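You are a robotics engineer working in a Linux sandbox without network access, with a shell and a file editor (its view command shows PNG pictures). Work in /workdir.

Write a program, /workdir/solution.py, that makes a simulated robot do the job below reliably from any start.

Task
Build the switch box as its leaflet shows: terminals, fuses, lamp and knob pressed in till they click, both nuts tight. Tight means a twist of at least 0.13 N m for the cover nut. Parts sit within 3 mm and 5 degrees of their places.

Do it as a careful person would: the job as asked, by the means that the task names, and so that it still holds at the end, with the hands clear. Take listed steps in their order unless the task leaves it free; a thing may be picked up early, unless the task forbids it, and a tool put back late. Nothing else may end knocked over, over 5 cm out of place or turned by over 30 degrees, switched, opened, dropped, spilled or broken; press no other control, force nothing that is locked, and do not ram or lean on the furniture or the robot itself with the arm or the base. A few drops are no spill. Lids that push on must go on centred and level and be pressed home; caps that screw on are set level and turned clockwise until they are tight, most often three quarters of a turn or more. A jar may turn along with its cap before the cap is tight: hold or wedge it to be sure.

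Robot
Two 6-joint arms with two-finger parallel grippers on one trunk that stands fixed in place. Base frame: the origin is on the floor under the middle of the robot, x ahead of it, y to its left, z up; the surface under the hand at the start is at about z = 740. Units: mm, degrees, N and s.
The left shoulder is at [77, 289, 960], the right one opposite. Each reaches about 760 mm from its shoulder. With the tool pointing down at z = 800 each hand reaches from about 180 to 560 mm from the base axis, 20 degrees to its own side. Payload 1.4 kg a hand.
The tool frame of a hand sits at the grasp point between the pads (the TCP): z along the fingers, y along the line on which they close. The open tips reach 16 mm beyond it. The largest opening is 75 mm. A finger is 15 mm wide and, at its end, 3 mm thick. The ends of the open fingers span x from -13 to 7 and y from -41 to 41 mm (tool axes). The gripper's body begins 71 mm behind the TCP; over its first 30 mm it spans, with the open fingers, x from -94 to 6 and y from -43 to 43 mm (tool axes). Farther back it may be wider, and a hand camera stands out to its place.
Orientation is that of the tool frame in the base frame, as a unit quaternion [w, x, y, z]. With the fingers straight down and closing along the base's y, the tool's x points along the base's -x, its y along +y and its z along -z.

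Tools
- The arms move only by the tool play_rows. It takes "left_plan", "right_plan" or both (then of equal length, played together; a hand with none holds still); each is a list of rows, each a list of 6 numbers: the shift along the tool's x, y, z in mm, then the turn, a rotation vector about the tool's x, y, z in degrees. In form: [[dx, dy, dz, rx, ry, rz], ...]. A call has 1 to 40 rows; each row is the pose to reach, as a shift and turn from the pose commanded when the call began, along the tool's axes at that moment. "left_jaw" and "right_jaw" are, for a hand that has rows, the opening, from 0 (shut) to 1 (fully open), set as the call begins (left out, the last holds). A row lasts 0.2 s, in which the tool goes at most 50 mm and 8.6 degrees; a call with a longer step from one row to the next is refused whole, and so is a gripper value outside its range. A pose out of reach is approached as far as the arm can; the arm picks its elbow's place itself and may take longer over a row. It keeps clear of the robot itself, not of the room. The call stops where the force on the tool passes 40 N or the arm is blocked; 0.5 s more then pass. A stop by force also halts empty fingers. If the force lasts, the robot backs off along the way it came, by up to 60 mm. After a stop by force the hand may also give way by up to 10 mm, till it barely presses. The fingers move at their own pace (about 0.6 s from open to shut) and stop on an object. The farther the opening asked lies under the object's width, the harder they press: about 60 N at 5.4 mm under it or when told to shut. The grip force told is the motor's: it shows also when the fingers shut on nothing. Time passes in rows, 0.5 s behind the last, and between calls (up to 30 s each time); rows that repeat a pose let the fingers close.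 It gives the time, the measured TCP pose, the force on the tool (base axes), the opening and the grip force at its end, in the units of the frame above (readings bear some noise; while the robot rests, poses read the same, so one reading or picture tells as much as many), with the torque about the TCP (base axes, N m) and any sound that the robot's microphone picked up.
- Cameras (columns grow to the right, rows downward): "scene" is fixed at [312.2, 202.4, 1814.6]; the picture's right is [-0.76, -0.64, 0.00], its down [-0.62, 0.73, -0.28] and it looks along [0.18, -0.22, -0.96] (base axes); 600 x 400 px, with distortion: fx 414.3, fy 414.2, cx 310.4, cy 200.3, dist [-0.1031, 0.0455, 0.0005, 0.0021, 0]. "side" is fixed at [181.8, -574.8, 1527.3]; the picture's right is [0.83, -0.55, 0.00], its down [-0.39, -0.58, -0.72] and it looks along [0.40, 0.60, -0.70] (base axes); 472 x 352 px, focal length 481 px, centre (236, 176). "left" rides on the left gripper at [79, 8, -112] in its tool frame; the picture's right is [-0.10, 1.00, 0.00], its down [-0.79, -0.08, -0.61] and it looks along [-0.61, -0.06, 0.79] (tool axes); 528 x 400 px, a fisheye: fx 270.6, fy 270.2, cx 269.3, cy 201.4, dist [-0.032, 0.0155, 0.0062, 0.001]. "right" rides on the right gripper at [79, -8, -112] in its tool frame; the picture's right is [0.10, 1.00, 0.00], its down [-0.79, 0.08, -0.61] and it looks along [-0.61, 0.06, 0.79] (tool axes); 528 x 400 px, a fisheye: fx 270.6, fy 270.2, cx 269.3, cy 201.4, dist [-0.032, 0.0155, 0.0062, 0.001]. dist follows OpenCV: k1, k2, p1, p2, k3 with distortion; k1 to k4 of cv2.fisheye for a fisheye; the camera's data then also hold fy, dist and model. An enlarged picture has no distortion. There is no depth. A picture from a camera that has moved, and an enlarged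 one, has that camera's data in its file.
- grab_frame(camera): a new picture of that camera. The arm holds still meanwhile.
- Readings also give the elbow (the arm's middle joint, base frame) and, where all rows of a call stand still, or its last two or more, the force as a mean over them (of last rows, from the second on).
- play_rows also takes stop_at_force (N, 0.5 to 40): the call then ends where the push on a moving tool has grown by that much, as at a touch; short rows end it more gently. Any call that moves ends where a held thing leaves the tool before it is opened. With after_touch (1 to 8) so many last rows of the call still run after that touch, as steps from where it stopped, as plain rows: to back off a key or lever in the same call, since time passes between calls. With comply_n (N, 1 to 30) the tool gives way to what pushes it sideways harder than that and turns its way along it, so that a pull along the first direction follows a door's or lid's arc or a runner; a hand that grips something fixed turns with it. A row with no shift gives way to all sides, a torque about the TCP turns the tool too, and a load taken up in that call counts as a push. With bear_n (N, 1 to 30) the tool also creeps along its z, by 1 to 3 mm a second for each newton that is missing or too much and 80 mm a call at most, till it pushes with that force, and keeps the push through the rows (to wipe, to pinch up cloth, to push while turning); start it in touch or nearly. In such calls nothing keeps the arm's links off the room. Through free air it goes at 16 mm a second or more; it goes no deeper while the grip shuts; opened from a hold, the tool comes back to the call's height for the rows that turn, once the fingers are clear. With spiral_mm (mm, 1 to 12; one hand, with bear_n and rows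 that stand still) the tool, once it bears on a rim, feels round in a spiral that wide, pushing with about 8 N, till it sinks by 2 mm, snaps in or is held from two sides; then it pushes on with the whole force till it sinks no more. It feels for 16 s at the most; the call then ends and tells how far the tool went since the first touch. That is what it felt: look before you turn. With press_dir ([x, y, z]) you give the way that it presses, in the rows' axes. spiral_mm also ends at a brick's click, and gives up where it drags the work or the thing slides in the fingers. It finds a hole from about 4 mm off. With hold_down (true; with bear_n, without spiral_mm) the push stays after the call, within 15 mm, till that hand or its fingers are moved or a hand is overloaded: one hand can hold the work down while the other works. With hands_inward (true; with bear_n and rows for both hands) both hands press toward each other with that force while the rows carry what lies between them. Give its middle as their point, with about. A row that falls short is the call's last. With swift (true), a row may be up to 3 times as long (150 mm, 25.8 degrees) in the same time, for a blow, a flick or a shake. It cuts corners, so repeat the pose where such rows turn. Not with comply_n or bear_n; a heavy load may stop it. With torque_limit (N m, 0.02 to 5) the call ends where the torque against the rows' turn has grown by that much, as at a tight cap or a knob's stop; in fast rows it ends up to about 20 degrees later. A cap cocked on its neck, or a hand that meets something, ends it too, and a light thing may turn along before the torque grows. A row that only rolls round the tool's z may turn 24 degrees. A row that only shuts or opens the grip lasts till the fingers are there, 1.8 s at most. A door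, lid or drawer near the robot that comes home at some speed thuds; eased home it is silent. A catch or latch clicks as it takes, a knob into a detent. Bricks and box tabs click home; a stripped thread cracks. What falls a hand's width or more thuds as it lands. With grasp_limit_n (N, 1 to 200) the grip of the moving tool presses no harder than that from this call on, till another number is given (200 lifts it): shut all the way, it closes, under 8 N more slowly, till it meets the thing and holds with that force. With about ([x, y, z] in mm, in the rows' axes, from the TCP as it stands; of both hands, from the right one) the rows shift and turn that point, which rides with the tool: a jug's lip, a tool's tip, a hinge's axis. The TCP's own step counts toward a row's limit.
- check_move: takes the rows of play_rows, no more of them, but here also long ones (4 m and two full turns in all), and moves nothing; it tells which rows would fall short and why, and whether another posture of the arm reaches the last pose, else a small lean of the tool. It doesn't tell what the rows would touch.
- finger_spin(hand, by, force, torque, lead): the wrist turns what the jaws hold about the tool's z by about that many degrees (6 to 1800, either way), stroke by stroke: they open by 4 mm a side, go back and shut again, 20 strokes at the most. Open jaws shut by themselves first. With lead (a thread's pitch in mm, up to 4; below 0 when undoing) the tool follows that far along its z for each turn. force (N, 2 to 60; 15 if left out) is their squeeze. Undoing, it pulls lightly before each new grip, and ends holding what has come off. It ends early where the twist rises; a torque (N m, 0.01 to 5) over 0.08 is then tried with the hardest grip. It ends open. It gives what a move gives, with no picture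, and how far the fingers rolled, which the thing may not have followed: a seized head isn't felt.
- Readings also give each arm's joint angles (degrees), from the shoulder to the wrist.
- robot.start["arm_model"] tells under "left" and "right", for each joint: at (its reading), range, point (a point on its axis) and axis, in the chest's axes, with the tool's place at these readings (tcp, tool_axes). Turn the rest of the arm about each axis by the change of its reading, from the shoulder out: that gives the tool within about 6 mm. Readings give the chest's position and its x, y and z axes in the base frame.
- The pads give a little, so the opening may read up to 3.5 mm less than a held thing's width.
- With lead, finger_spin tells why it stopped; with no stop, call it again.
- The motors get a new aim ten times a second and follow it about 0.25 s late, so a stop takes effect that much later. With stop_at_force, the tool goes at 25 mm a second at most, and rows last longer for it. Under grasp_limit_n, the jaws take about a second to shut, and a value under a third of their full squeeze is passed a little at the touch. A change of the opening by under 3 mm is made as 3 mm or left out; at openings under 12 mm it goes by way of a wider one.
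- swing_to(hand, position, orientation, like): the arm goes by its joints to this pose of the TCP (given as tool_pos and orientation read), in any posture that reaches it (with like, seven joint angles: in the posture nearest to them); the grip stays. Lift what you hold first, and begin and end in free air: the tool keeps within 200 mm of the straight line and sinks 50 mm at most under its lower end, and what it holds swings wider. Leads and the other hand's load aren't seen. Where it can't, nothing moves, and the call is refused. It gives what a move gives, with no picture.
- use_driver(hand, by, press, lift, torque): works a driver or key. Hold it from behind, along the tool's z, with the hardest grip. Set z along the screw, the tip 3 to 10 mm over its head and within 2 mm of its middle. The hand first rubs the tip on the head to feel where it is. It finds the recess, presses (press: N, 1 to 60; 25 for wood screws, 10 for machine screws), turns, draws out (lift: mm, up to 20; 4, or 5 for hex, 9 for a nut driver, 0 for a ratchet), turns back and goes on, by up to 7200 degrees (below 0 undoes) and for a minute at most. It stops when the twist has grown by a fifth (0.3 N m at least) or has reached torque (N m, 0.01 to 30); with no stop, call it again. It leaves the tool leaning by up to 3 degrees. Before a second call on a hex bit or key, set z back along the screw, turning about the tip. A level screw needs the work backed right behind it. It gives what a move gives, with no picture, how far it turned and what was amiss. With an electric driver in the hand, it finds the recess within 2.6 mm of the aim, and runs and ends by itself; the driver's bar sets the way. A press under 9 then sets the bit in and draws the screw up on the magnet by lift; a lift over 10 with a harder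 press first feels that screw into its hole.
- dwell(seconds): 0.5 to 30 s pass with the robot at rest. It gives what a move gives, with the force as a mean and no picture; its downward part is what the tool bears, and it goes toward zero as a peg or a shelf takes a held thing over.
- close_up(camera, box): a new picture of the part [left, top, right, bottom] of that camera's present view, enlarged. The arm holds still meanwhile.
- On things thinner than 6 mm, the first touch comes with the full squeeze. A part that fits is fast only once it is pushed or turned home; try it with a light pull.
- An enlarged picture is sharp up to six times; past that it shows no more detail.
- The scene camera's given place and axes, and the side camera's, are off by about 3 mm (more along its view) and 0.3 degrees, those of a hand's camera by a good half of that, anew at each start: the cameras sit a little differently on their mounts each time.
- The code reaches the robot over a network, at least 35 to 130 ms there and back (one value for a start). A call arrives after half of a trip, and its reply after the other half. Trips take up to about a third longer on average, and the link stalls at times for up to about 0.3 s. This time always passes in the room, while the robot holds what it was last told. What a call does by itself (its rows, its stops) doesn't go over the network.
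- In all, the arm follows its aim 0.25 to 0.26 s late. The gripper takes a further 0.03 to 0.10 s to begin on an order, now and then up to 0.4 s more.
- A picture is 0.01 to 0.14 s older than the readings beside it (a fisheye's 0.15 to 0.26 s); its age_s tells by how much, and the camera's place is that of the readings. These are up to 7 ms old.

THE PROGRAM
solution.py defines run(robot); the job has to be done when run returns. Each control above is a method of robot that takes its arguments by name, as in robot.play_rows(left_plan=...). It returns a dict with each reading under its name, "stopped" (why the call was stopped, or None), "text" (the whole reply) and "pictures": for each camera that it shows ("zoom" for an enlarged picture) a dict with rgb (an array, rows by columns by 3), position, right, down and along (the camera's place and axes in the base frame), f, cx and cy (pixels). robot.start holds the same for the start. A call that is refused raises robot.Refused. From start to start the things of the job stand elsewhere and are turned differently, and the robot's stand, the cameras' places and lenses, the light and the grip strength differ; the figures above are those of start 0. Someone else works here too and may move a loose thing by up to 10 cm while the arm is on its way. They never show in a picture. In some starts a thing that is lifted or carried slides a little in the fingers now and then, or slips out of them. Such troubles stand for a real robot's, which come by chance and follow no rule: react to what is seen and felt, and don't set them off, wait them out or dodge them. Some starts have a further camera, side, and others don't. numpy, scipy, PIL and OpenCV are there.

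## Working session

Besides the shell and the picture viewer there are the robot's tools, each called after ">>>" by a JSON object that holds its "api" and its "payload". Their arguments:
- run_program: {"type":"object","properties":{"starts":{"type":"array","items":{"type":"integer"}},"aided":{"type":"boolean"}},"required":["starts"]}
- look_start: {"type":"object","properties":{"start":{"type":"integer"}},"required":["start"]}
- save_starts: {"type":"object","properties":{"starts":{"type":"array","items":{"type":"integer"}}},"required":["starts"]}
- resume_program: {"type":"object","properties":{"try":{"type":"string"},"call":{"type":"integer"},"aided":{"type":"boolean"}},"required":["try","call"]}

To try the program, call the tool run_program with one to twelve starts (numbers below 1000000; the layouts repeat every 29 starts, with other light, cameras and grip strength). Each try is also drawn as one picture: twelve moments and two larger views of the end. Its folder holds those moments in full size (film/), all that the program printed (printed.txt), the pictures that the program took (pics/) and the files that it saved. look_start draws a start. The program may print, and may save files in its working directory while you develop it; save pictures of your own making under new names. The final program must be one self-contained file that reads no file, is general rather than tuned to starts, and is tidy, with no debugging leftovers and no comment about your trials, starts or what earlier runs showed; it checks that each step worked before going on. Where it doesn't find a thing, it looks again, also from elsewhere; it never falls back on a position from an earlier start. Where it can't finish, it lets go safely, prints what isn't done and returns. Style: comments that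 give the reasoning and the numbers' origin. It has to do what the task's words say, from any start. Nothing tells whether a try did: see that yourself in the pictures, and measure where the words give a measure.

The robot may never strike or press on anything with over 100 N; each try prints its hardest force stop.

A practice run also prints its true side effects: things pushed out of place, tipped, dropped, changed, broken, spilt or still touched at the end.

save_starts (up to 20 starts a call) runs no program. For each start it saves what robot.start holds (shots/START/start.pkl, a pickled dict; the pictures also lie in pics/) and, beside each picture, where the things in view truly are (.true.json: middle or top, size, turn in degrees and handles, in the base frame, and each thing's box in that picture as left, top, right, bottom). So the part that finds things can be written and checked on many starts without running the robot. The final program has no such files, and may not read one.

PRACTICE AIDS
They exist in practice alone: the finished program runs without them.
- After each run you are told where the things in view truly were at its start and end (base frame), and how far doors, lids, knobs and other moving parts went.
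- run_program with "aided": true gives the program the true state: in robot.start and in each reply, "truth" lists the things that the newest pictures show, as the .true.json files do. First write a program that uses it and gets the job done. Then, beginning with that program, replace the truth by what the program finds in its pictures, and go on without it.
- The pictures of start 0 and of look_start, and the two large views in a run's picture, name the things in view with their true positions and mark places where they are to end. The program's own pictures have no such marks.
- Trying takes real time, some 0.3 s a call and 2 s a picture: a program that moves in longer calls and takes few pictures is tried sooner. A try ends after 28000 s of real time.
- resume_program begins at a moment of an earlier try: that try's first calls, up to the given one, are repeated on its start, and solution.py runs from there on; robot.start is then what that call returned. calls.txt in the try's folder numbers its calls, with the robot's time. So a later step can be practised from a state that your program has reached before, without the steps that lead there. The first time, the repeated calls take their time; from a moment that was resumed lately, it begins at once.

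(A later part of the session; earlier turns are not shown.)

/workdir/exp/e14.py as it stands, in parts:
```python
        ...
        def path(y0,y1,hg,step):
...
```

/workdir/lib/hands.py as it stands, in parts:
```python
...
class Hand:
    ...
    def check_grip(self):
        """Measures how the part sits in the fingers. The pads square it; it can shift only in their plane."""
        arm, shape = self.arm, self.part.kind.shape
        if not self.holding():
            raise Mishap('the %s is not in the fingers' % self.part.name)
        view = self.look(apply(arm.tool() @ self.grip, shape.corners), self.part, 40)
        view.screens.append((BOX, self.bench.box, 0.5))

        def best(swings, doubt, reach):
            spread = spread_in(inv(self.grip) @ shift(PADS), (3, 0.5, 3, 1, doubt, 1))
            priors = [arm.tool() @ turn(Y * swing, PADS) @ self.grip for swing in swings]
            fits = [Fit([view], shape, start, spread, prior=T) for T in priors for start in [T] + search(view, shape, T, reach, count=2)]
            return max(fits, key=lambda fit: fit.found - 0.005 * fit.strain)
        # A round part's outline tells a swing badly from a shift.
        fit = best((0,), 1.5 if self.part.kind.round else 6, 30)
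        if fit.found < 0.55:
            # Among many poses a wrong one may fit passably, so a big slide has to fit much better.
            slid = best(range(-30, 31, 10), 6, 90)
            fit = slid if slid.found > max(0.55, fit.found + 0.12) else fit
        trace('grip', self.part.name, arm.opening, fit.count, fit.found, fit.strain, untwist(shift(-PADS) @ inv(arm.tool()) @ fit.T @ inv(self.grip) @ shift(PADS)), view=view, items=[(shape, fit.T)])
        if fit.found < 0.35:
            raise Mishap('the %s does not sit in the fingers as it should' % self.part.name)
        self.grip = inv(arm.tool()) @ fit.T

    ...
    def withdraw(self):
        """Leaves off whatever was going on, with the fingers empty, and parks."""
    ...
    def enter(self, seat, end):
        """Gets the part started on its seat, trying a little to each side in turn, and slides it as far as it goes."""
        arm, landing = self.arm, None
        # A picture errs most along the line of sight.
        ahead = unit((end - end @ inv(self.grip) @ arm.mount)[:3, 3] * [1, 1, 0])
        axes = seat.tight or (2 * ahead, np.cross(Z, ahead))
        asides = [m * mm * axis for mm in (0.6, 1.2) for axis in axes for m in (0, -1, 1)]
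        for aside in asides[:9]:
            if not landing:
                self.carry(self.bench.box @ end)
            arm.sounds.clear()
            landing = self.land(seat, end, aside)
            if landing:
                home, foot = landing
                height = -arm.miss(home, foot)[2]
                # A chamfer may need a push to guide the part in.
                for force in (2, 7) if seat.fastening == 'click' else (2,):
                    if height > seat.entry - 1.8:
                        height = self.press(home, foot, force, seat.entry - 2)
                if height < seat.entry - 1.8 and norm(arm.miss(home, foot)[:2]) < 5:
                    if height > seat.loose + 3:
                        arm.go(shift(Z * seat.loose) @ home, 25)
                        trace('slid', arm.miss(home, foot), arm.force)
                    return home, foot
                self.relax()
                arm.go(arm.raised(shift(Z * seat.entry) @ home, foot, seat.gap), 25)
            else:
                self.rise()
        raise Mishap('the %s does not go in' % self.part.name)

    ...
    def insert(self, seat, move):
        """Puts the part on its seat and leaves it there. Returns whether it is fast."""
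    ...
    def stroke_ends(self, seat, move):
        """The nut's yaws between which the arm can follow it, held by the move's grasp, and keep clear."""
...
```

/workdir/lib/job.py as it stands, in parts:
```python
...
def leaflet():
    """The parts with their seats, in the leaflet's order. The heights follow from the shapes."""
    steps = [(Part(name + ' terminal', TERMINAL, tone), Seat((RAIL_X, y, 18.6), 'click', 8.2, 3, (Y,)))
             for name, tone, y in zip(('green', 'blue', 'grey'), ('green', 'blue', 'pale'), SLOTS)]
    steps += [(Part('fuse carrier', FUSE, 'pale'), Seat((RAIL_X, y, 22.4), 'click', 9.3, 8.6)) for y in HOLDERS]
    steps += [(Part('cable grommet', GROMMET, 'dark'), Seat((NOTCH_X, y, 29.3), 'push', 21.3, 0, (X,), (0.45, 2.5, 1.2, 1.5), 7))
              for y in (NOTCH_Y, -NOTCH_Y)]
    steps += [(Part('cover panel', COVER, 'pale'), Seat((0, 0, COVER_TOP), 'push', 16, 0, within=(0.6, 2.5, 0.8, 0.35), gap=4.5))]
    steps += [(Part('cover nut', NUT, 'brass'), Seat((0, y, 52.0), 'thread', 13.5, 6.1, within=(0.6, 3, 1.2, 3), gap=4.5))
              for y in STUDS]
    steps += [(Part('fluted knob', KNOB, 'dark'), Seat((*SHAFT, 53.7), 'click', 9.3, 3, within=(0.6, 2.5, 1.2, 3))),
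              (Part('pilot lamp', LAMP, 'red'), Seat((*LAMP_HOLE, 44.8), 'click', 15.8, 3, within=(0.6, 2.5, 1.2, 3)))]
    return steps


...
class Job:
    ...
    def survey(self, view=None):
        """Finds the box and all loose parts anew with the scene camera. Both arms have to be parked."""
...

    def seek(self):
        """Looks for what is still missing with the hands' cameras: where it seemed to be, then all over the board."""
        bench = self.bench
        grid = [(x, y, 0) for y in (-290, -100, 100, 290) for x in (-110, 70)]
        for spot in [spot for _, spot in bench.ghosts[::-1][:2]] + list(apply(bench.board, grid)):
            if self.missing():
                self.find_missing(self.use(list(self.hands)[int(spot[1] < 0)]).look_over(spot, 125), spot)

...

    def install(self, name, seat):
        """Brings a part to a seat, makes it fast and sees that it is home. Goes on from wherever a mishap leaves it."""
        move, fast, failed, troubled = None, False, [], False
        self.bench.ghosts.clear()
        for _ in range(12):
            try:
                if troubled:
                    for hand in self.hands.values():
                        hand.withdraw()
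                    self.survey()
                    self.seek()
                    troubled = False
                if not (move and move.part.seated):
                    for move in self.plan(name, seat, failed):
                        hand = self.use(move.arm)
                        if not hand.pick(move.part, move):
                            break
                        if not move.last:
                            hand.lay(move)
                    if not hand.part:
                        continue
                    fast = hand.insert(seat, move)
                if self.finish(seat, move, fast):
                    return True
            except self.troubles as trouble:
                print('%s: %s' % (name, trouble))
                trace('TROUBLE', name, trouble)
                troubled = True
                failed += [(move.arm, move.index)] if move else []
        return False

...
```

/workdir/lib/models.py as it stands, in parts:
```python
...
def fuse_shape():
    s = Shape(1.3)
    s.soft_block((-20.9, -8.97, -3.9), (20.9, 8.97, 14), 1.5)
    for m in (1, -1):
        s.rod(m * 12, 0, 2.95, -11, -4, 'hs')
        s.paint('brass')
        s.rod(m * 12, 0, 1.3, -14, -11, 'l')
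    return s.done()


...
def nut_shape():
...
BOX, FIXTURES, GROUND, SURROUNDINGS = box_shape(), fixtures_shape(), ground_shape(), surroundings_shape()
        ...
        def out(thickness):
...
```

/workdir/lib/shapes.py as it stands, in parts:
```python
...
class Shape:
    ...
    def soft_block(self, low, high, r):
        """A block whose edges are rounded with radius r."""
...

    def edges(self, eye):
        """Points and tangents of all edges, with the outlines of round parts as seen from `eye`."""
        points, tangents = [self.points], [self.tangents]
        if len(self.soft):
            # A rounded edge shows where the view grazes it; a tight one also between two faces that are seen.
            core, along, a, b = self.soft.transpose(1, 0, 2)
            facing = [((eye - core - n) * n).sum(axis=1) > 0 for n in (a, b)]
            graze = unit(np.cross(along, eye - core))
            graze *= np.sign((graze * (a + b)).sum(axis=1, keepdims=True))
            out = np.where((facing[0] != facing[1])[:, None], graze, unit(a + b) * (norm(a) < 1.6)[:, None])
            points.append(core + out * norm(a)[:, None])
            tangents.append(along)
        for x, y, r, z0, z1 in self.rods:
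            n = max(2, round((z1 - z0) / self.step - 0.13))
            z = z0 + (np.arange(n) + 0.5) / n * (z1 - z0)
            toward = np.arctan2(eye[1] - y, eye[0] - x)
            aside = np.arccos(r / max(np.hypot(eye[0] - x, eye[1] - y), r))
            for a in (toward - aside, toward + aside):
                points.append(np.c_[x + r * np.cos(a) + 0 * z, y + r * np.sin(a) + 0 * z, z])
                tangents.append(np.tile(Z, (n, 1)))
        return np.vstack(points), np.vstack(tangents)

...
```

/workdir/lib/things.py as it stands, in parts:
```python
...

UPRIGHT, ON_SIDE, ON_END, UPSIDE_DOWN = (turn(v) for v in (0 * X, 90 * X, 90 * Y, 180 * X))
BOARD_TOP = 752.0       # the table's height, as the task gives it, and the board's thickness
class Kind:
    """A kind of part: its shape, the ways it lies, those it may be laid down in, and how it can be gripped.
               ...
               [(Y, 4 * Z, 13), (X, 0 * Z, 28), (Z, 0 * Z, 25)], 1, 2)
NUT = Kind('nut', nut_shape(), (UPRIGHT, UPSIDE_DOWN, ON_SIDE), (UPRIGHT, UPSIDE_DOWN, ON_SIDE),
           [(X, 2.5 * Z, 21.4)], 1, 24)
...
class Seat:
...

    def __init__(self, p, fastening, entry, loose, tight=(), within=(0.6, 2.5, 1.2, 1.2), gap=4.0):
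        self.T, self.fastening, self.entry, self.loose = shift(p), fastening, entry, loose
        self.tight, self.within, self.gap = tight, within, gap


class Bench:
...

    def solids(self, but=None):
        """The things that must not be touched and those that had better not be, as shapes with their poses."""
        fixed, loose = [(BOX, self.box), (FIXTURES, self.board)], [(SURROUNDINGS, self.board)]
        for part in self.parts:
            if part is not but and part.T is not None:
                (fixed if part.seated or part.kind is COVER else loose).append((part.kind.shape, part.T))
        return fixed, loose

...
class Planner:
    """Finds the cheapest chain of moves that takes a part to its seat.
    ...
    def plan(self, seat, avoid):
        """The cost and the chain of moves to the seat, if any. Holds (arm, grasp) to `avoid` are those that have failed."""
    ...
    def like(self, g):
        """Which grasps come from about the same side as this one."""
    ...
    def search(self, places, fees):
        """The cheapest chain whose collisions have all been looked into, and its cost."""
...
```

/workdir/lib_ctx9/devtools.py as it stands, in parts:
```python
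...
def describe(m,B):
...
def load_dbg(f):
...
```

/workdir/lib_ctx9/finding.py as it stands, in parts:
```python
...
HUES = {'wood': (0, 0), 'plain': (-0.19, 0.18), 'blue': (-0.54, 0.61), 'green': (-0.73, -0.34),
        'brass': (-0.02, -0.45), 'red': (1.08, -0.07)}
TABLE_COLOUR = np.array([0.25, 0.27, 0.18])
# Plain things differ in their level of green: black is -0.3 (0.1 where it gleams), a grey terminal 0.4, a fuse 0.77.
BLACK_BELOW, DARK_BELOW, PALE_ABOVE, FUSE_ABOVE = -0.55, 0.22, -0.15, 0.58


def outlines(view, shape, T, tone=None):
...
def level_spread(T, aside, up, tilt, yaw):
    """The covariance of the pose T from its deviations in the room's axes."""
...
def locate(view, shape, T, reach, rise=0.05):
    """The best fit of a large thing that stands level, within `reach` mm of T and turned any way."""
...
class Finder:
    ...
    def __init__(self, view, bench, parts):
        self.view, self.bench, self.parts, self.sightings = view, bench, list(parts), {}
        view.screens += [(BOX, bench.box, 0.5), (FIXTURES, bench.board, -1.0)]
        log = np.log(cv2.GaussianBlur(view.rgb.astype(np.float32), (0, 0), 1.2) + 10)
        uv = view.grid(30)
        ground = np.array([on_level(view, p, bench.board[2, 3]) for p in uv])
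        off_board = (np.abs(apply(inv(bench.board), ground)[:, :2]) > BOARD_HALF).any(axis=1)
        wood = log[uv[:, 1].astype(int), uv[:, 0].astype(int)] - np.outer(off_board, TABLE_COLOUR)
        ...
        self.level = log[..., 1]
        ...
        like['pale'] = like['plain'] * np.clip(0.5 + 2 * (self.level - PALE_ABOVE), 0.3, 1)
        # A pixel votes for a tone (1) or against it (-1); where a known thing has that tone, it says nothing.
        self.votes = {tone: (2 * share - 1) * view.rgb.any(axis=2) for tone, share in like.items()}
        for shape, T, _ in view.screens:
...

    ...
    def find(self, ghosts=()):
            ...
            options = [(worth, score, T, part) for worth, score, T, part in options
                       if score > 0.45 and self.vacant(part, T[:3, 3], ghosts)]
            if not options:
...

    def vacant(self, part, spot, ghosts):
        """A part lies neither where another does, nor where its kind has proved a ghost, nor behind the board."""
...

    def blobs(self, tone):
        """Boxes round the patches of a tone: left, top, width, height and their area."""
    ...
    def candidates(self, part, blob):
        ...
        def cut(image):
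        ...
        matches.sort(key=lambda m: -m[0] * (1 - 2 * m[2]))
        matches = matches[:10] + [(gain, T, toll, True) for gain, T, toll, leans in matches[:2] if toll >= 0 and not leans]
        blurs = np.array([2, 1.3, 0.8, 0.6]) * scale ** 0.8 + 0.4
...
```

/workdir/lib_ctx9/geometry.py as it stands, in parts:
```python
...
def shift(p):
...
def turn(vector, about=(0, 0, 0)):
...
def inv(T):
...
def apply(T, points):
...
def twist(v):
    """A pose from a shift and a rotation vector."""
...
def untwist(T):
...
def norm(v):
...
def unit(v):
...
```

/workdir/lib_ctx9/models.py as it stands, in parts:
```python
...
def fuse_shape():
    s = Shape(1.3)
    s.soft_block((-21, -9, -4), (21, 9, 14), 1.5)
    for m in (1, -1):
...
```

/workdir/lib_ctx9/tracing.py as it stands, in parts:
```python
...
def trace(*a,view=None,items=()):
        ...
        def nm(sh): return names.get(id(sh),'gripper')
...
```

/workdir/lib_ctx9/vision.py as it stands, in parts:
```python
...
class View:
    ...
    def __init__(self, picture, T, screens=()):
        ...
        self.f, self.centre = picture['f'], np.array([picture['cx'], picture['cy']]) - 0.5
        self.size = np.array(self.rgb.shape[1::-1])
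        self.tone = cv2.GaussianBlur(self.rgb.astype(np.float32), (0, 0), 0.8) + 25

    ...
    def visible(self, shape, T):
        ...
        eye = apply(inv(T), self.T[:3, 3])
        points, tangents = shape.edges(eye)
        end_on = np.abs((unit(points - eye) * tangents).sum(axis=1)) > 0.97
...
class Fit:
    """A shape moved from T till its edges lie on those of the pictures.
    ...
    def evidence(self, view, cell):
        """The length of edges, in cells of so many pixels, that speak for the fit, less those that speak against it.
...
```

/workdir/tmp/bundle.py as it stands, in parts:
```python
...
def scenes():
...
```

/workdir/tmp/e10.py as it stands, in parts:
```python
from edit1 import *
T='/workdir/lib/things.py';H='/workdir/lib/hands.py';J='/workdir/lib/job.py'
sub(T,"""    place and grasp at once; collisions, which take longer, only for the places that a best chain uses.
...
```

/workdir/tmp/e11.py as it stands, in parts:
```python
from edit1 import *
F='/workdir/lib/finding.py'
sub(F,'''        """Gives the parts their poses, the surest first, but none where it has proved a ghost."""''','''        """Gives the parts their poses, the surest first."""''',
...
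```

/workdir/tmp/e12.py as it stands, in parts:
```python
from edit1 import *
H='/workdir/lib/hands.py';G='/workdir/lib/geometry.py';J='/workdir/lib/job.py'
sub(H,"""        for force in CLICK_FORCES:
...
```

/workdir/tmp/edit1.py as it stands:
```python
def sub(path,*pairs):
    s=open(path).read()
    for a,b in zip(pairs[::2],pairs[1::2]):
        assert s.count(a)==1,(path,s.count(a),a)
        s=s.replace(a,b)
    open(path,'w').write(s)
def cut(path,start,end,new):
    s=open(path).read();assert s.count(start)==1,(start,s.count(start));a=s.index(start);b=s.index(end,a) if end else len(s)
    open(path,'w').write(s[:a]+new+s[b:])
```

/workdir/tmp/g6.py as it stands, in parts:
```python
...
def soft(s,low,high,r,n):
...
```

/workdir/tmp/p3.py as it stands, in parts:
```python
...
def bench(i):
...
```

```bash
cd /workdir; cp -r lib lib_ctx10; python3 - <<'E'
import sys;sys.path.insert(0,'tmp')
from edit1 import *
cut('lib/shapes.py',"            # A rounded edge shows where","        for x, y, r, z0, z1 in self.rods:",
'''            # A rounded edge shows only where the view grazes it: between two faces, its shading goes with the light.
            facing = ((eye - self.soft[:, :1] - self.soft[:, 2:]) * self.soft[:, 2:]).sum(axis=2) > 0
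            core, along, a, b = self.soft[facing[:, 0] != facing[:, 1]].transpose(1, 0, 2)
            graze = unit(np.cross(along, eye - core))
            points.append(core + graze * (np.sign((graze * (a + b)).sum(axis=1)) * norm(a))[:, None])
            tangents.append(along)
''')
sub('lib/models.py',"s.soft_block((-20.9, -8.97, -3.9), (20.9, 8.97, 14), 1.5)","s.soft_block((-21, -9, -4), (21, 9, 14), 1.5)")
sub('lib/finding.py',"""        'brass': (-0.02, -0.45), 'red': (1.08, -0.07)}""","""        'brass': (-0.02, -0.45), 'gleam': (-0.14, -0.14), 'red': (1.08, -0.07)}""",
"""# Plain things differ in their level of green: black is -0.3 (0.1 where it gleams), a grey terminal 0.4, a fuse 0.77.
BLACK_BELOW, DARK_BELOW, PALE_ABOVE, FUSE_ABOVE = -0.55, 0.22, -0.15, 0.58
""","""# Plain things differ in their level of green: black is -0.3 (0.1 where it gleams), a grey terminal 0.4, a fuse 0.77.
BLACK_BELOW, DARK_BELOW, PALE_ABOVE, FUSE_ABOVE = -0.55, 0.22, -0.15, 0.58
GLEAM_ABOVE = 0.52      # brass that mirrors a lamp has nearly the table's hue, but is lighter
""",
"""        # A pixel votes for a tone""","""        like['brass'] += like.pop('gleam') * (self.level > GLEAM_ABOVE)
        # A pixel votes for a tone""")
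sub('lib/hands.py',"""        # A round part's outline tells a swing badly from a shift.
        fit = best((0,), 1.5 if self.part.kind.round else 6, 30)
        if fit.found < 0.55:""","""        # An outline tells a swing badly from a shift, and the part has seldom swung.
        fit = best((0,), 1.5, 30)
        if fit.found < 0.65:""",
"""        ahead = unit((end - end @ inv(self.grip) @ arm.mount)[:3, 3] * [1, 1, 0])
        axes = seat.tight or (2 * ahead, np.cross(Z, ahead))
        asides = [m * mm * axis for mm in (0.6, 1.2) for axis in axes for m in (0, -1, 1)]
        for aside in asides[:9]:
""","""        step = 1.5 * unit((end - end @ inv(self.grip) @ arm.mount)[:3, 3] * [1, 1, 0]) if seat.tight is None else 0.6 * seat.tight
        for aside in np.outer((0, -1, 1, 0, -2, 2, -3, 3), step):
""")
sub('lib/things.py',"loose, tight=(), within","loose, tight=None, within")
sub('lib/job.py',"8.2, 3, (Y,))","8.2, 3, Y)","21.3, 0, (X,), ","21.3, 0, X, ")
E
cat > tmp/h3.py <<'E'
import sys,time;sys.path.insert(0,'/workdir/lib')
from devtools import *
from job import *
class R(FakeRobot): Refused=KeyError
for by in range(-80,121,25):
    j=Job(R(0));b=j.bench;b.board=b.box=shift((521,by,752));out=[]
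    for p,seat in j.steps[:10]:
        if seat.fastening=='thread':
            p.T=b.box@shift(Z*6)@seat.T;p.seated=True;t=time.time()
            c,pl=Planner(b,list(j.hands),p).plan(seat,[]);m=pl[-1];e=j.hands[m.arm].stroke_ends(seat,m)
            out.append(f'{c:.2f} {len(pl)} {describe(m,b.box)} stroke {e[0]-e[1]:.0f} {time.time()-t:.1f}s')
        p.T=b.box@seat.T;p.seated=True
    print(by,*out)
E
python3 tmp/h3.py; (time python3 tmp/f3.py) 2>&1 | tail -30
```

```text
-80 1.55 1 r w21 d1.5 CD30>CD30 (0.0,0.4) stroke 112 0.9s 1.09 1 r w21 d4.0 CD10>CD10 (0.0,0.0) stroke 160 0.6s
-55 1.50 1 l w21 d1.5 CD35>CD35 (0.0,0.3) stroke 128 0.8s 1.12 1 r w21 d4.0 CD10>CD10 (0.0,0.0) stroke 160 0.6s
-30 1.39 1 l w21 d1.5 CD30>CD30 (0.0,0.2) stroke 128 0.7s 1.12 1 r w21 d4.0 CD15>CD15 (0.0,0.0) stroke 160 0.6s
-5 1.24 1 l w21 d4.0 CD15>CD15 (0.0,0.2) stroke 144 0.5s 1.15 1 r w21 d4.0 CD15>CD15 (0.0,0.1) stroke 160 0.3s
20 1.12 1 l w21 d4.0 CD15>CD15 (0.0,0.0) stroke 160 0.5s 1.30 1 r w21 d4.0 CD20>CD20 (0.0,0.2) stroke 128 0.6s
45 1.12 1 l w21 d4.0 CD15>CD15 (0.0,0.0) stroke 160 0.6s 1.43 1 r w21 d1.5 CD30>CD30 (0.0,0.2) stroke 128 0.7s
70 1.09 1 l w21 d4.0 CD10>CD10 (0.0,0.0) stroke 160 0.5s 1.54 1 r w21 d1.5 CD35>CD35 (0.0,0.3) stroke 112 1.0s
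95 1.09 1 l w21 d4.0 CD10>CD10 (0.0,0.0) stroke 160 0.5s 1.50 1 l w21 d1.5 CD35>CD35 (0.0,0.3) stroke 128 0.8s
120 1.09 1 l w21 d4.0 CD10>CD10 (0.0,0.0) stroke 160 0.6s 1.40 1 l w21 d1.5 CD25>CD25 (0.0,0.2) stroke 128 0.7s
3 0.8+4.7s 6.8 0.74 0.84 0.69 0.95 [-0.4 -0.8 -0.2]  ['fluted kn d=[-1.  1. -0.] tilt 180/0']
4 0.8+4.1s 5.3 0.78 0.79 0.66 0.94 [ 0.3 -0.6 -0. ]  ['fluted kn d=[-0.  0. -0.] tilt 180/0']
5 0.8+6.1s 10.3 0.72 0.73 0.88 0.97 [0.1 0.5 0. ]  ['grey term d=[ 0. -1.  2.] tilt 100/90', 'fluted kn d=[ 1. -1. -0.] tilt 180/0']
7 0.8+4.5s 2.5 0.82 0.84 0.90 0.93 [ 0.2 -0.2 -0. ]  ['fluted kn d=[-1. -0. -0.] tilt 180/0']
8 0.8+4.3s 1.5 0.81 0.81 0.78 0.97 [ 0.7 -0.6 -0. ]  ['fluted kn d=[ 0. -0. -0.] tilt 180/0']
10 0.8+5.5s 5.9 0.75 0.84 0.86 0.95 [ 0.3 -0.  -0. ]  ['fluted kn d=[-1.  0. -0.] tilt 180/0']
11 0.8+3.9s 2.8 0.79 0.79 0.73 0.98 [ 0.6 -0.  -0. ]  ['fluted kn d=[-0.  1. -0.] tilt 180/0']
12 0.9+4.5s 1.1 0.76 0.80 0.85 0.97 [ 0.2  0.5 -0.1]  ['fluted kn d=[ 1. -0. -1.] tilt 137/35']
13 0.8+4.6s 1.2 0.81 0.81 0.71 0.97 [ 0.2 -0.3  0. ]  ['fluted kn d=[-0.  0. -0.] tilt 180/0']
14 0.9+5.2s 4.0 0.80 0.83 0.74 0.97 [ 0.5  0.4 -0.2]  ['fluted kn d=[-1.  1. -0.] tilt 180/0']
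15 0.8+4.7s 4.1 0.77 0.79 0.75 0.97 [-0.1  0.5 -0.1]  ['fluted kn d=[-1.  1. -0.] tilt 180/0']
16 0.9+5.4s 1.0 0.74 0.77 0.74 0.97 [ 0.5  0.4 -0.1]  ['fluted kn d=[-0.  1. -0.] tilt 180/0']
17 0.9+4.9s 7.3 0.74 0.82 0.83 0.95 [ 0.4 -0.4 -0. ]  ['fluted kn d=[-1. -0. -0.] tilt 180/0']
19 0.9+5.6s 5.1 0.76 0.83 0.86 0.94 [ 0.2 -0.5 -0. ]  ['fluted kn d=[-1.  0. -0.] tilt 180/0']
20 0.9+5.4s -1.4 0.78 0.76 0.67 0.94 [ 0.2 -0.4  0. ]  ['fuse carr d=[-0. -3. -7.] tilt 90/100', 'fluted kn d=[-1. -1. -0.] tilt 180/0']
21 0.8+5.7s 6.9 0.72 0.81 0.82 0.97 [ 0.4 -0.2  0. ]  ['fluted kn d=[-0.  1. -0.] tilt 180/0']
22 0.8+4.3s 10.4 0.69 0.77 0.73 0.98 [ 0.2  0.1 -0.1]  ['fuse carr d=[ 0. -1.  2.] tilt 80/90', 'fluted kn d=[-1.  1. -0.] tilt 180/0']
23 1.0+5.6s 2.5 0.79 0.82 0.85 0.96 [-0.1 -0.1 -0. ]  ['fluted kn d=[-1.  1. -0.] tilt 180/0']
24 1.0+4.2s 5.2 0.75 0.79 0.69 0.94 [ 1.4  0.4 -0.1]  ['fluted kn d=[ 0.  1. -0.] tilt 180/0']
25 1.1+4.7s 2.8 0.80 0.81 0.82 0.97 [-0.  -0.1 -0.1]  ['fluted kn d=[-1.  1. -0.] tilt 180/0']
27 0.8+5.4s 4.8 0.82 0.83 0.89 0.90 [ 0.4 -0.8 -0. ]  ['fluted kn d=[-1. -1. -0.] tilt 180/0']
28 1.0+4.8s 3.8 0.77 0.85 0.76 0.97 [ 0.8 -0.  -0.1]  ['fluted kn d=[ 0.  1. -0.] tilt 180/0']
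29 1.0+5.9s 2.1 0.79 0.82 0.94 0.92 [ 0.3 -0.3 -0. ]  ['fluted kn d=[-1. -1. -0.] tilt 180/0']
33 0.9+5.7s 5.5 0.81 0.82 0.88 0.95 [ 0.  -0.7 -0. ]  ['fluted kn d=[-1.  1. -0.] tilt 180/0']
34 1.1+5.6s 2.6 0.73 0.77 0.88 0.96 [-0.1 -0.3  0. ]  ['grey term d=[ 0. -2.  3.] tilt 99/90', 'fluted kn d=[ 1. -0. -0.] tilt 180/0']
35 1.0+5.4s -1.6 0.73 0.74 0.78 0.98 [ 0.2  0.4 -0. ]  ['fluted kn d=[-0.  1. -0.] tilt 180/0']

real	3m8.450s
user	3m5.816s
sys	0m3.880s
```

```bash
cd /workdir; python3 - <<'E'
import sys;sys.path.insert(0,'tmp')
from edit1 import *
cut('lib/shapes.py',"    def edges(self, eye):","        for x, y, r, z0, z1 in self.rods:",
'''    def edges(self, eye, shading):
        """Points and tangents of all edges, with the outlines of round parts as seen from `eye`."""
        points, tangents = [self.points], [self.tangents]
        if len(self.soft):
            # A rounded edge shows where the view grazes it; a tight one also by its shading, between two faces.
            core, along, a, b = self.soft.transpose(1, 0, 2)
            facing = [((eye - core - n) * n).sum(axis=1) > 0 for n in (a, b)]
            graze = unit(np.cross(along, eye - core))
            graze *= np.sign((graze * (a + b)).sum(axis=1, keepdims=True))
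            out = np.where((facing[0] != facing[1])[:, None], graze, unit(a + b) * (shading & (norm(a) < 2))[:, None])
            points.append(core + out * norm(a)[:, None])
            tangents.append(along)
''')
sub('lib/vision.py',"shape.edges(eye)","shape.edges(eye, self.shading)",
"""        self.size = np.array(self.rgb.shape[1::-1])
        self.tone =""","""        self.size, self.shading = np.array(self.rgb.shape[1::-1]), True
        self.tone =""")
sub('lib/hands.py',"""        view.screens.append((BOX, self.bench.box, 0.5))

        def best(""","""        view.screens.append((BOX, self.bench.box, 0.5))
        view.shading = False        # it shifts with the light, and here the distance comes from the size alone

        def best(""")
E
cat > tmp/h4.py <<'E'
import sys,re;sys.path.insert(0,'/workdir/lib')
from devtools import *
import things
from finding import *
def nums(s): return np.array([float(x) for x in s.split()])
for R in sys.argv[1:]:
  run=glob.glob(f'/workdir/runs/{R}*')[0];L=open(run+'/trace.txt').read().split('\n')
  for l,nx in zip(L,L[1:]+['']):
    m=re.search(r'\] refit (.*?) \d+ .*#(\d+)',l)
    if not m or not any(k in m[1] for k in('term','fuse','knob')): continue
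    w,v,items=load_dbg(f'{run}/dbg/{int(m[2]):03d}.pkl');nm,T=items[0];kind=getattr(things,nm.upper());sh=kind.shape
    i=re.search(r'INSPECT .*?\[(.*?)\]',nx);out=[]
    for shading in (True,False):
        v.shading=shading;scale=v.f/norm((v.T-T)[:3,3])
        if i:
            home=T@inv(twist(nums(i[1])));f=Fit([v],sh,T,level_spread(home,.3,3,.7,1.5),prior=home);out.append(f'INSP h {untwist(inv(home)@f.T)[2]:5.2f} f {f.found:.2f} n {f.count}')
        else:
            ws=[]
            for P in (T,T@turn(180*X)):
                fs=[Fit([v],sh,s,level_spread(P,4,1.5,.7,6),prior=P) for s in [P]+search(v,sh,P,10*scale,(-8,0,8),3)]
                ws.append(max((f.evidence(v,1.6*scale)-.15*f.strain,f.found) for f in fs))
            out.append(f'right {ws[0][0]:5.1f} ({ws[0][1]:.2f}) flipped {ws[1][0]:5.1f}')
    print(R,m[2],m[1][:10],' | '.join(out))
E
python3 tmp/h4.py 034 035; (time python3 tmp/f3.py) 2>&1 | tail -30
```

```text
034 14 green term right  60.4 (0.76) flipped  24.3 | right  45.8 (0.73) flipped  11.0
034 16 green term right  65.0 (0.74) flipped  13.5 | right  53.1 (0.73) flipped   6.4
034 22 green term INSP h  0.39 f 0.79 n 201 | INSP h  0.34 f 0.77 n 172
034 23 blue termi right  78.7 (0.85) flipped  30.2 | right  65.8 (0.85) flipped  22.2
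034 25 blue termi right  57.0 (0.90) flipped  34.5 | right  57.0 (0.90) flipped  34.5
034 27 blue termi right  56.1 (0.71) flipped   2.6 | right  43.3 (0.70) flipped  -0.1
034 37 blue termi INSP h  1.30 f 0.64 n 137 | INSP h  1.59 f 0.70 n 109
034 39 blue termi INSP h  0.54 f 0.70 n 125 | INSP h  0.27 f 0.66 n 93
034 40 grey termi right  94.5 (0.77) flipped  31.4 | right  80.1 (0.78) flipped  24.5
034 42 grey termi right  61.0 (0.76) flipped  16.6 | right  58.2 (0.80) flipped  13.8
034 44 grey termi right  53.5 (0.83) flipped  29.5 | right  53.5 (0.83) flipped  29.5
034 46 grey termi right  67.5 (0.75) flipped  13.5 | right  61.1 (0.77) flipped   2.5
034 52 grey termi INSP h  0.44 f 0.51 n 160 | INSP h  0.27 f 0.51 n 132
034 53 fuse carri right  23.4 (0.60) flipped  20.8 | right  20.8 (0.65) flipped  17.5
034 55 fuse carri right  53.1 (0.91) flipped  29.0 | right  53.1 (0.91) flipped  29.0
034 69 fuse carri INSP h -0.12 f 0.83 n 124 | INSP h -0.21 f 0.83 n 73
034 70 fuse carri right  37.2 (0.74) flipped  30.3 | right  33.9 (0.87) flipped  24.2
034 73 fuse carri right  40.8 (0.82) flipped  11.9 | right  41.2 (0.88) flipped   7.8
034 79 fuse carri INSP h -0.57 f 0.70 n 145 | INSP h -0.50 f 0.91 n 93
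034 162 fluted kno right  31.0 (0.67) flipped   4.2 | right  29.7 (0.76) flipped   4.2
034 184 fluted kno right  28.9 (0.69) flipped   5.4 | right  27.4 (0.75) flipped   5.3
034 208 fluted kno right  27.3 (0.65) flipped   5.4 | right  30.3 (0.78) flipped   4.9
034 232 fluted kno right  34.9 (0.73) flipped  10.4 | right  31.5 (0.79) flipped  10.6
034 258 fluted kno right  19.4 (0.62) flipped   8.0 | right  25.0 (0.79) flipped   8.0
034 268 fluted kno right  27.0 (0.66) flipped  10.0 | right  27.1 (0.75) flipped   9.9
034 290 fluted kno right  30.3 (0.69) flipped   3.3 | right  27.5 (0.77) flipped   3.3
034 304 fluted kno INSP h -0.41 f 0.77 n 83 | INSP h -0.37 f 0.90 n 54
035 17 green term right  76.0 (0.81) flipped  28.3 | right  61.2 (0.80) flipped  20.9
035 19 green term right  50.5 (0.82) flipped  28.5 | right  50.5 (0.82) flipped  29.3
035 21 green term right  57.2 (0.73) flipped  -0.2 | right  46.4 (0.72) flipped   5.3
035 27 green term INSP h  0.62 f 0.70 n 223 | INSP h  0.49 f 0.75 n 188
035 28 blue termi right  78.7 (0.84) flipped  34.1 | right  61.5 (0.83) flipped  26.0
035 30 blue termi right  55.7 (0.87) flipped  31.9 | right  55.7 (0.87) flipped  31.7
035 32 blue termi right  51.5 (0.71) flipped   4.6 | right  47.2 (0.75) flipped   3.4
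035 38 blue termi INSP h  0.15 f 0.56 n 130 | INSP h  0.30 f 0.69 n 98
035 39 grey termi right  56.2 (0.76) flipped  23.7 | right  46.5 (0.78) flipped  16.5
035 41 grey termi right  50.4 (0.68) flipped  11.5 | right  45.1 (0.69) flipped  10.3
035 47 grey termi INSP h  0.49 f 0.57 n 163 | INSP h  0.36 f 0.60 n 134
035 48 fuse carri right -28.3 (0.07) flipped -30.7 | right -25.0 (0.07) flipped -27.2
035 54 fuse carri right  43.6 (0.69) flipped  20.3 | right  52.2 (0.83) flipped  29.1
035 56 fuse carri right  50.3 (0.81) flipped  25.6 | right  50.3 (0.81) flipped  34.9
035 63 fuse carri right  38.0 (0.72) flipped  23.4 | right  43.6 (0.79) flipped  32.3
035 70 fuse carri right  53.7 (0.83) flipped  40.1 | right  39.3 (0.84) flipped  27.0
035 73 fuse carri right  21.8 (0.63) flipped   0.3 | right  29.3 (0.87) flipped   2.3
035 81 fuse carri INSP h -0.35 f 0.62 n 145 | INSP h -0.13 f 0.90 n 93
035 82 fuse carri right  45.3 (0.74) flipped  26.8 | right  48.0 (0.83) flipped  36.4
035 84 fuse carri right  56.1 (0.85) flipped  42.0 | right  41.6 (0.84) flipped  27.3
035 87 fuse carri right  33.6 (0.72) flipped   7.7 | right  32.2 (0.74) flipped   4.4
035 107 fuse carri INSP h  0.01 f 0.61 n 145 | INSP h  0.18 f 0.84 n 104
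035 177 fluted kno right  24.3 (0.67) flipped  16.9 | right  22.1 (0.73) flipped  16.9
035 183 fluted kno INSP h  0.29 f 0.58 n 115 | INSP h  0.36 f 0.67 n 88
1 0.9+4.9s -4.4 0.74 0.80 0.80 0.97 [ 0.5  0.3 -0.1]  ['cover nut d=[-0.  2. -2.] tilt 0/52']

real	3m7.017s
user	3m4.535s
sys	0m4.358s
```

```bash
cd /workdir; python3 - <<'E'
import sys;sys.path.insert(0,'tmp')
from edit1 import *
sub('lib/hands.py',"""        view.shading = False        # it shifts with the light, and here the distance comes from the size alone
""","")
sub('lib/vision.py',"np.array(self.rgb.shape[1::-1]), True","np.array(self.rgb.shape[1::-1]), False")
sub('lib/finding.py',"""        log = np.log(cv2.GaussianBlur(view.rgb""","""        view.shading = True         # it shifts with the light, so it spoils a measure, but it tells which way up a part is
        log = np.log(cv2.GaussianBlur(view.rgb""")
E
python3 tmp/f3.py 1 >/dev/null; grep "cand cover nut" trace.txt | cut -c1-170; python3 tmp/lay.py 1 | grep -i nut; cp tmp/c.png tmp/m.png
```

```text
[ 6s]   cand cover nut [459.12 360.4  747.94] [ 0.1  -0.06  0.99] 407.35 0.00 True 0.60 0.91 0.71 0.67 
[ 6s]   cand cover nut [459.37 360.14 748.54] [ 0.08 -0.66  0.75] 406.21 0.00 True 0.66 0.87 0.75 0.75 
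[ 6s]   cand cover nut [459.84 361.33 747.5 ] [-0. -0. -1.] 410.68 0.02 False 0.48 0.91 0.59 0.68 
[ 6s]   cand cover nut [459.76 362.07 748.44] [-0.01  0.15 -0.99] 410.18 0.02 True 0.45 0.90 0.56 0.52 
[ 6s]   cand cover nut [459.78 363.26 749.95] [-0.07  0.55 -0.83] 409.80 0.02 True 0.45 0.82 0.54 0.45 
[ 6s]   cand cover nut [458.8  360.84 747.5 ] [0. 0. 1.] 389.76 0.00 False 0.60 0.89 0.70 0.80 
[ 6s]   cand cover nut [459.2  359.63 750.9 ] [-0.    0.85 -0.52] 415.79 0.04 True 0.61 0.92 0.73 0.66 
[ 6s]   cand cover nut [459.18 359.63 751.03] [ 0.    0.9  -0.43] 415.19 0.04 True 0.61 0.93 0.72 0.67 
[ 6s]   cand cover nut [460.44 362.15 749.18] [0.4  0.84 0.37] 414.26 0.04 True 0.65 0.90 0.75 0.77 
[ 6s]   cand cover nut [458.26 362.24 748.86] [-0.29  0.73  0.62] 409.96 0.04 True 0.61 0.90 0.72 0.69 
[ 6s]   cand cover nut [ 332.34 -146.09  747.5 ] [-0. -0.  1.] 446.94 0.00 False 0.92 0.93 1.03 1.39 
[ 6s]   cand cover nut [ 332.37 -147.97  747.5 ] [ 0.  0. -1.] 444.26 0.02 False 0.61 0.93 0.73 1.04 
[ 6s]   cand cover nut [ 332.03 -143.61  750.72] [0. 1. 0.] 421.68 0.04 False 0.54 0.84 0.62 0.69 
[ 6s]   cand cover nut [ 333.   -143.99  750.72] [-0.  1.  0.] 420.88 0.04 False 0.49 0.84 0.58 0.61 
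[ 6s]   cand cover nut [ 332.91 -148.23  750.72] [-0.  1. -0.] 418.21 0.04 False 0.52 0.84 0.60 0.62 
[ 6s]   cand cover nut [ 331.87 -148.22  750.72] [ 0.  1. -0.] 416.14 0.04 False 0.52 0.86 0.61 0.63 
[ 6s]   cand cover nut [ 332.34 -146.1   747.5 ] [-0. -0.  1.] 446.94 0.00 False 0.92 0.93 1.03 1.36 
[ 6s]   cand cover nut [ 332.37 -147.97  747.5 ] [ 0.  0. -1.] 444.26 0.02 False 0.61 0.92 0.72 1.03 
1 4 bl(546,-185,759;94/90) gr(487,-108,765;166/0) gr(494,218,765;-111/0) nut(332,-143,747;8/0) nut(463,361,750;178/52) knob(434,-205,760;-173/0) fu(556,-215,768;-90/0) fu(585,-126,761;180/90) gn(422,-142,759;-159/90) gy(640,-177,759;62/90) lamp(556,-275,768;90/0) box(521,20,781;-90/0)
```

View /workdir/tmp/m.png

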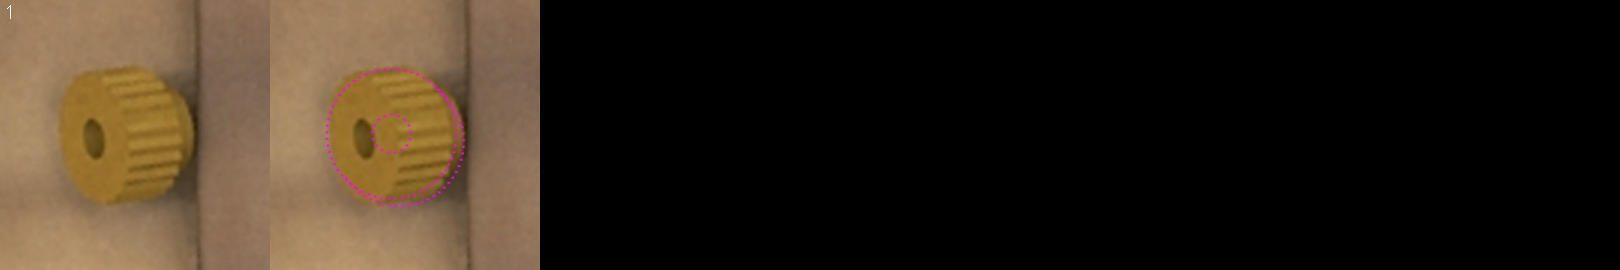

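```bash
cd /workdir; python3 - <<'E'
import sys;sys.path.insert(0,'tmp')
from edit1 import *
sub('lib/things.py',"""NUT = Kind('nut', nut_shape(), (UPRIGHT, UPSIDE_DOWN, ON_SIDE), (""","""NUT = Kind('nut', nut_shape(), (UPRIGHT, UPSIDE_DOWN, ON_SIDE, ON_COLLAR), (""",
"""UPRIGHT, ON_SIDE, ON_END, UPSIDE_DOWN = (turn(v) for v in (0 * X, 90 * X, 90 * Y, 180 * X))""",
"""UPRIGHT, ON_SIDE, ON_END, UPSIDE_DOWN, ON_COLLAR = (turn(v) for v in (0 * X, 90 * X, 90 * Y, 180 * X, 53 * X))""",
"""    def solids(self, but=None):""","""    def vacant(self, spot):
        return all(norm(spot - part.T[:3, 3]) > 9 for part in self.parts if part.T is not None)

    def solids(self, but=None):""")
cut('lib/finding.py',"    def vacant(self, part, spot, ghosts):","    def blobs(",'''    def likely(self, part, spot, ghosts):
        """A part lies neither where another does, nor where its kind has proved a ghost, nor behind the board."""
        return (self.bench.vacant(spot) and all(norm(spot - place) > 9 for kind, place in ghosts if kind is part.kind)
                and apply(inv(self.bench.board), spot)[0] < BOARD_HALF[0] + 35)

''')
sub('lib/finding.py',"self.vacant(part, T[:3, 3], ghosts)","self.likely(part, T[:3, 3], ghosts)")
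sub('lib/job.py','''    def seek(self):
        """Looks for what is still missing with the hands' cameras: where it seemed to be, then all over the board."""
        bench = self.bench
        grid = [(x, y, 0) for y in (-290, -100, 100, 290) for x in (-110, 70)]
        for spot in [spot for _, spot in bench.ghosts[::-1][:2]] + list(apply(bench.board, grid)):
''','''    def seek(self, last_seen=()):
        """Looks for what is still missing with the hands' cameras: where parts were last seen, then all over the board."""
        bench = self.bench
        grid = [(x, y, 0) for y in (-290, -100, 100, 290) for x in (-110, 70)]
        for spot in [*filter(bench.vacant, last_seen), *apply(bench.board, grid)]:
''',
'''                if troubled:
                    for hand in self.hands.values():
                        hand.withdraw()
                    self.survey()
                    self.seek()
                    troubled = False
''','''                if troubled:
                    self.recover()
                    troubled = False
''',
'''    def install(self, name, seat):''','''    def recover(self):
        """Clears the hands away and finds everything anew."""
        for hand in self.hands.values():
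            hand.withdraw()
        last_seen = [part.T[:3, 3] for part in self.bench.parts if part.T is not None]
        self.survey()
        self.seek(last_seen)

    def install(self, name, seat):''',
'''                    fast = hand.insert(seat, move)
''','''                    fast = hand.insert(seat, move)
                if seat.fastening == 'thread':
                    # The grasp that has brought a nut may be a poor one for turning it.
                    move = [move, *Planner(self.bench, list(self.hands), move.part).plan(seat, failed)[1]][-1]
                    trace('PLAN turning', __import__('devtools').describe(move, self.bench.box))
''')
E
python3 tmp/f3.py 1 4 10 17; grep "found cover nut" trace.txt | cut -c1-170
```

```text
1 0.9+4.8s -4.4 0.74 0.80 0.80 0.97 [ 0.5  0.3 -0.1]  ['cover nut d=[-0.  2. -2.] tilt 0/52']
[ 7s] found cover nut 1.39 1.03 [ 332.34 -146.09  747.5    -0.     -0.      1.  ] [0.7  1.03] 
[ 7s] found cover nut 0.80 0.70 [458.8  360.84 747.5    0.     0.     1.  ] [0.7] 
[ 12s] found cover nut 1.26 1.00 [390.62 345.15 759.5    0.     0.     1.  ] [0.95 1.  ] 
[ 12s] found cover nut 1.03 0.95 [344.85 -84.87 750.72  -0.     1.    -0.  ] [0.95] 
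[ 19s] found cover nut 1.34 1.00 [403.95 -21.84 759.5   -0.    -0.     1.  ] [0.93 1.  ] 
[ 19s] found cover nut 1.09 0.93 [444.81 465.89 750.72   0.     1.     0.  ] [0.93] 
[ 25s] found cover nut 1.56 1.01 [424.89 381.94 747.5   -0.     0.    -1.  ] [1.   1.01] 
[ 25s] found cover nut 1.30 1.00 [ 410.62 -158.59  759.5    -0.     -0.      1.  ] [1.] 
```

```bash
cd /workdir; python3 tmp/f3.py 1 >/dev/null; grep "cand cover nut" trace.txt | cut -c1-170 | head -13; python3 - <<'E'
import sys;sys.path.insert(0,'/workdir/tmp')
from bundle import *
from finding import *
for n,(c,f),th in scenes():
    if n!=1: continue
    bc=locate(c,BOX,shift((520,20,752)),160);board=locate(f,GROUND,bc.T,20,8);dz=752-board.T[2,3];f.T=shift(Z*dz)@f.T
    f.screens=[]
    for a in (45,50,53,57):
      for yaw in (-10,0,10):
        T=shift((459.3,360,750))@turn(Z*yaw)@turn(-X*a);fit=Fit([f],NUT.shape,T,level_spread(T,3,.5,.1,10),np.array([2,1.3,.8,.6])*2**.8+.4)
        print(a,yaw,fit.T[:3,3],fit.T[:3,2],fit.found,fit.evidence(f,3.2)/4/NUT.radius)
E
```

```text
[ 6s]   cand cover nut [459.12 360.4  747.94] [ 0.1  -0.06  0.99] 407.35 0.00 True 0.60 0.91 0.71 0.67 
[ 6s]   cand cover nut [459.37 360.14 748.54] [ 0.08 -0.66  0.75] 406.21 0.00 True 0.66 0.87 0.75 0.75 
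[ 6s]   cand cover nut [459.84 361.33 747.5 ] [-0. -0. -1.] 410.68 0.02 False 0.48 0.91 0.59 0.68 
[ 6s]   cand cover nut [459.76 362.07 748.44] [-0.01  0.15 -0.99] 410.18 0.02 True 0.45 0.90 0.56 0.52 
[ 6s]   cand cover nut [459.78 363.26 749.95] [-0.07  0.55 -0.83] 409.80 0.02 True 0.45 0.82 0.54 0.45 
[ 6s]   cand cover nut [458.8  360.84 747.5 ] [0. 0. 1.] 389.76 0.00 False 0.60 0.89 0.70 0.80 
[ 6s]   cand cover nut [459.2  359.63 750.9 ] [-0.    0.85 -0.52] 415.79 0.04 True 0.61 0.92 0.73 0.66 
[ 6s]   cand cover nut [459.18 359.63 751.03] [ 0.    0.9  -0.43] 415.19 0.04 True 0.61 0.93 0.72 0.67 
[ 6s]   cand cover nut [460.44 362.15 749.18] [0.4  0.84 0.37] 414.26 0.04 True 0.65 0.90 0.75 0.77 
[ 6s]   cand cover nut [458.06 362.13 750.15] [-0.21  0.77  0.6 ] 409.96 0.04 False 0.59 0.88 0.69 0.80 
[ 6s]   cand cover nut [ 332.34 -146.09  747.5 ] [-0. -0.  1.] 446.94 0.00 False 0.92 0.93 1.03 1.39 
[ 6s]   cand cover nut [ 332.37 -147.97  747.5 ] [ 0.  0. -1.] 444.26 0.02 False 0.61 0.93 0.73 1.04 
[ 6s]   cand cover nut [ 332.27 -147.44  750.34] [-0.   0.8  0.6] 456.80 0.06 False 0.62 0.94 0.74 0.75 
45 -10 [459.08 359.88 749.99] [-0.1   0.7   0.71] 0.6996938775241547 0.5264698533770621
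45 0 [459.13 359.94 749.99] [-0.12  0.7   0.71] 0.7129021948587622 0.5500635303467766
45 10 [459.18 359.98 749.99] [-0.14  0.69  0.71] 0.7154070672445632 0.56273780861937
50 -10 [459.19 359.72 750.  ] [-0.14  0.75  0.64] 0.766546354772935 0.6468743854077532
50 0 [459.25 359.74 749.99] [-0.16  0.75  0.64] 0.781275495303371 0.7000848355969524
50 10 [459.3  359.75 749.99] [-0.17  0.75  0.64] 0.7838861996914266 0.6328651139317374
53 -10 [459.27 359.62 750.  ] [-0.16  0.78  0.6 ] 0.7726477589999796 0.6699673965940217
53 0 [459.32 359.63 750.  ] [-0.17  0.78  0.6 ] 0.7830768103618152 0.6271126141072607
53 10 [459.37 359.65 750.  ] [-0.19  0.78  0.6 ] 0.7894297272308662 0.7199708541259893
57 -10 [459.29 359.46 750.01] [-0.16  0.82  0.54] 0.700853518433482 0.5305216448972946
57 0 [459.4  359.45 750.01] [-0.18  0.82  0.54] 0.718654621532303 0.6098393015219039
57 10 [459.47 359.49 750.01] [-0.2   0.81  0.54] 0.7236713859114462 0.5933769423897381
```

```bash
cd /workdir; python3 - <<'E'
import sys;sys.path.insert(0,'tmp')
from edit1 import *
sub('lib/finding.py',"matches = matches[:10] + [","matches = matches[:20] + [")
E
(time python3 tmp/f3.py) 2>&1 | tail -30;  grep "found cover nut" trace.txt | cut -c1-170 | sed -n 3,4p
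```

```text
real	3m16.079s
user	3m14.162s
sys	0m4.219s
[ 13s] found cover nut 1.39 1.03 [ 332.34 -146.09  747.5    -0.     -0.      1.  ] [0.91 1.03] 
[ 13s] found cover nut 1.12 0.91 [459.39 359.62 750.34  -0.     0.8    0.6 ] [0.91] 
```

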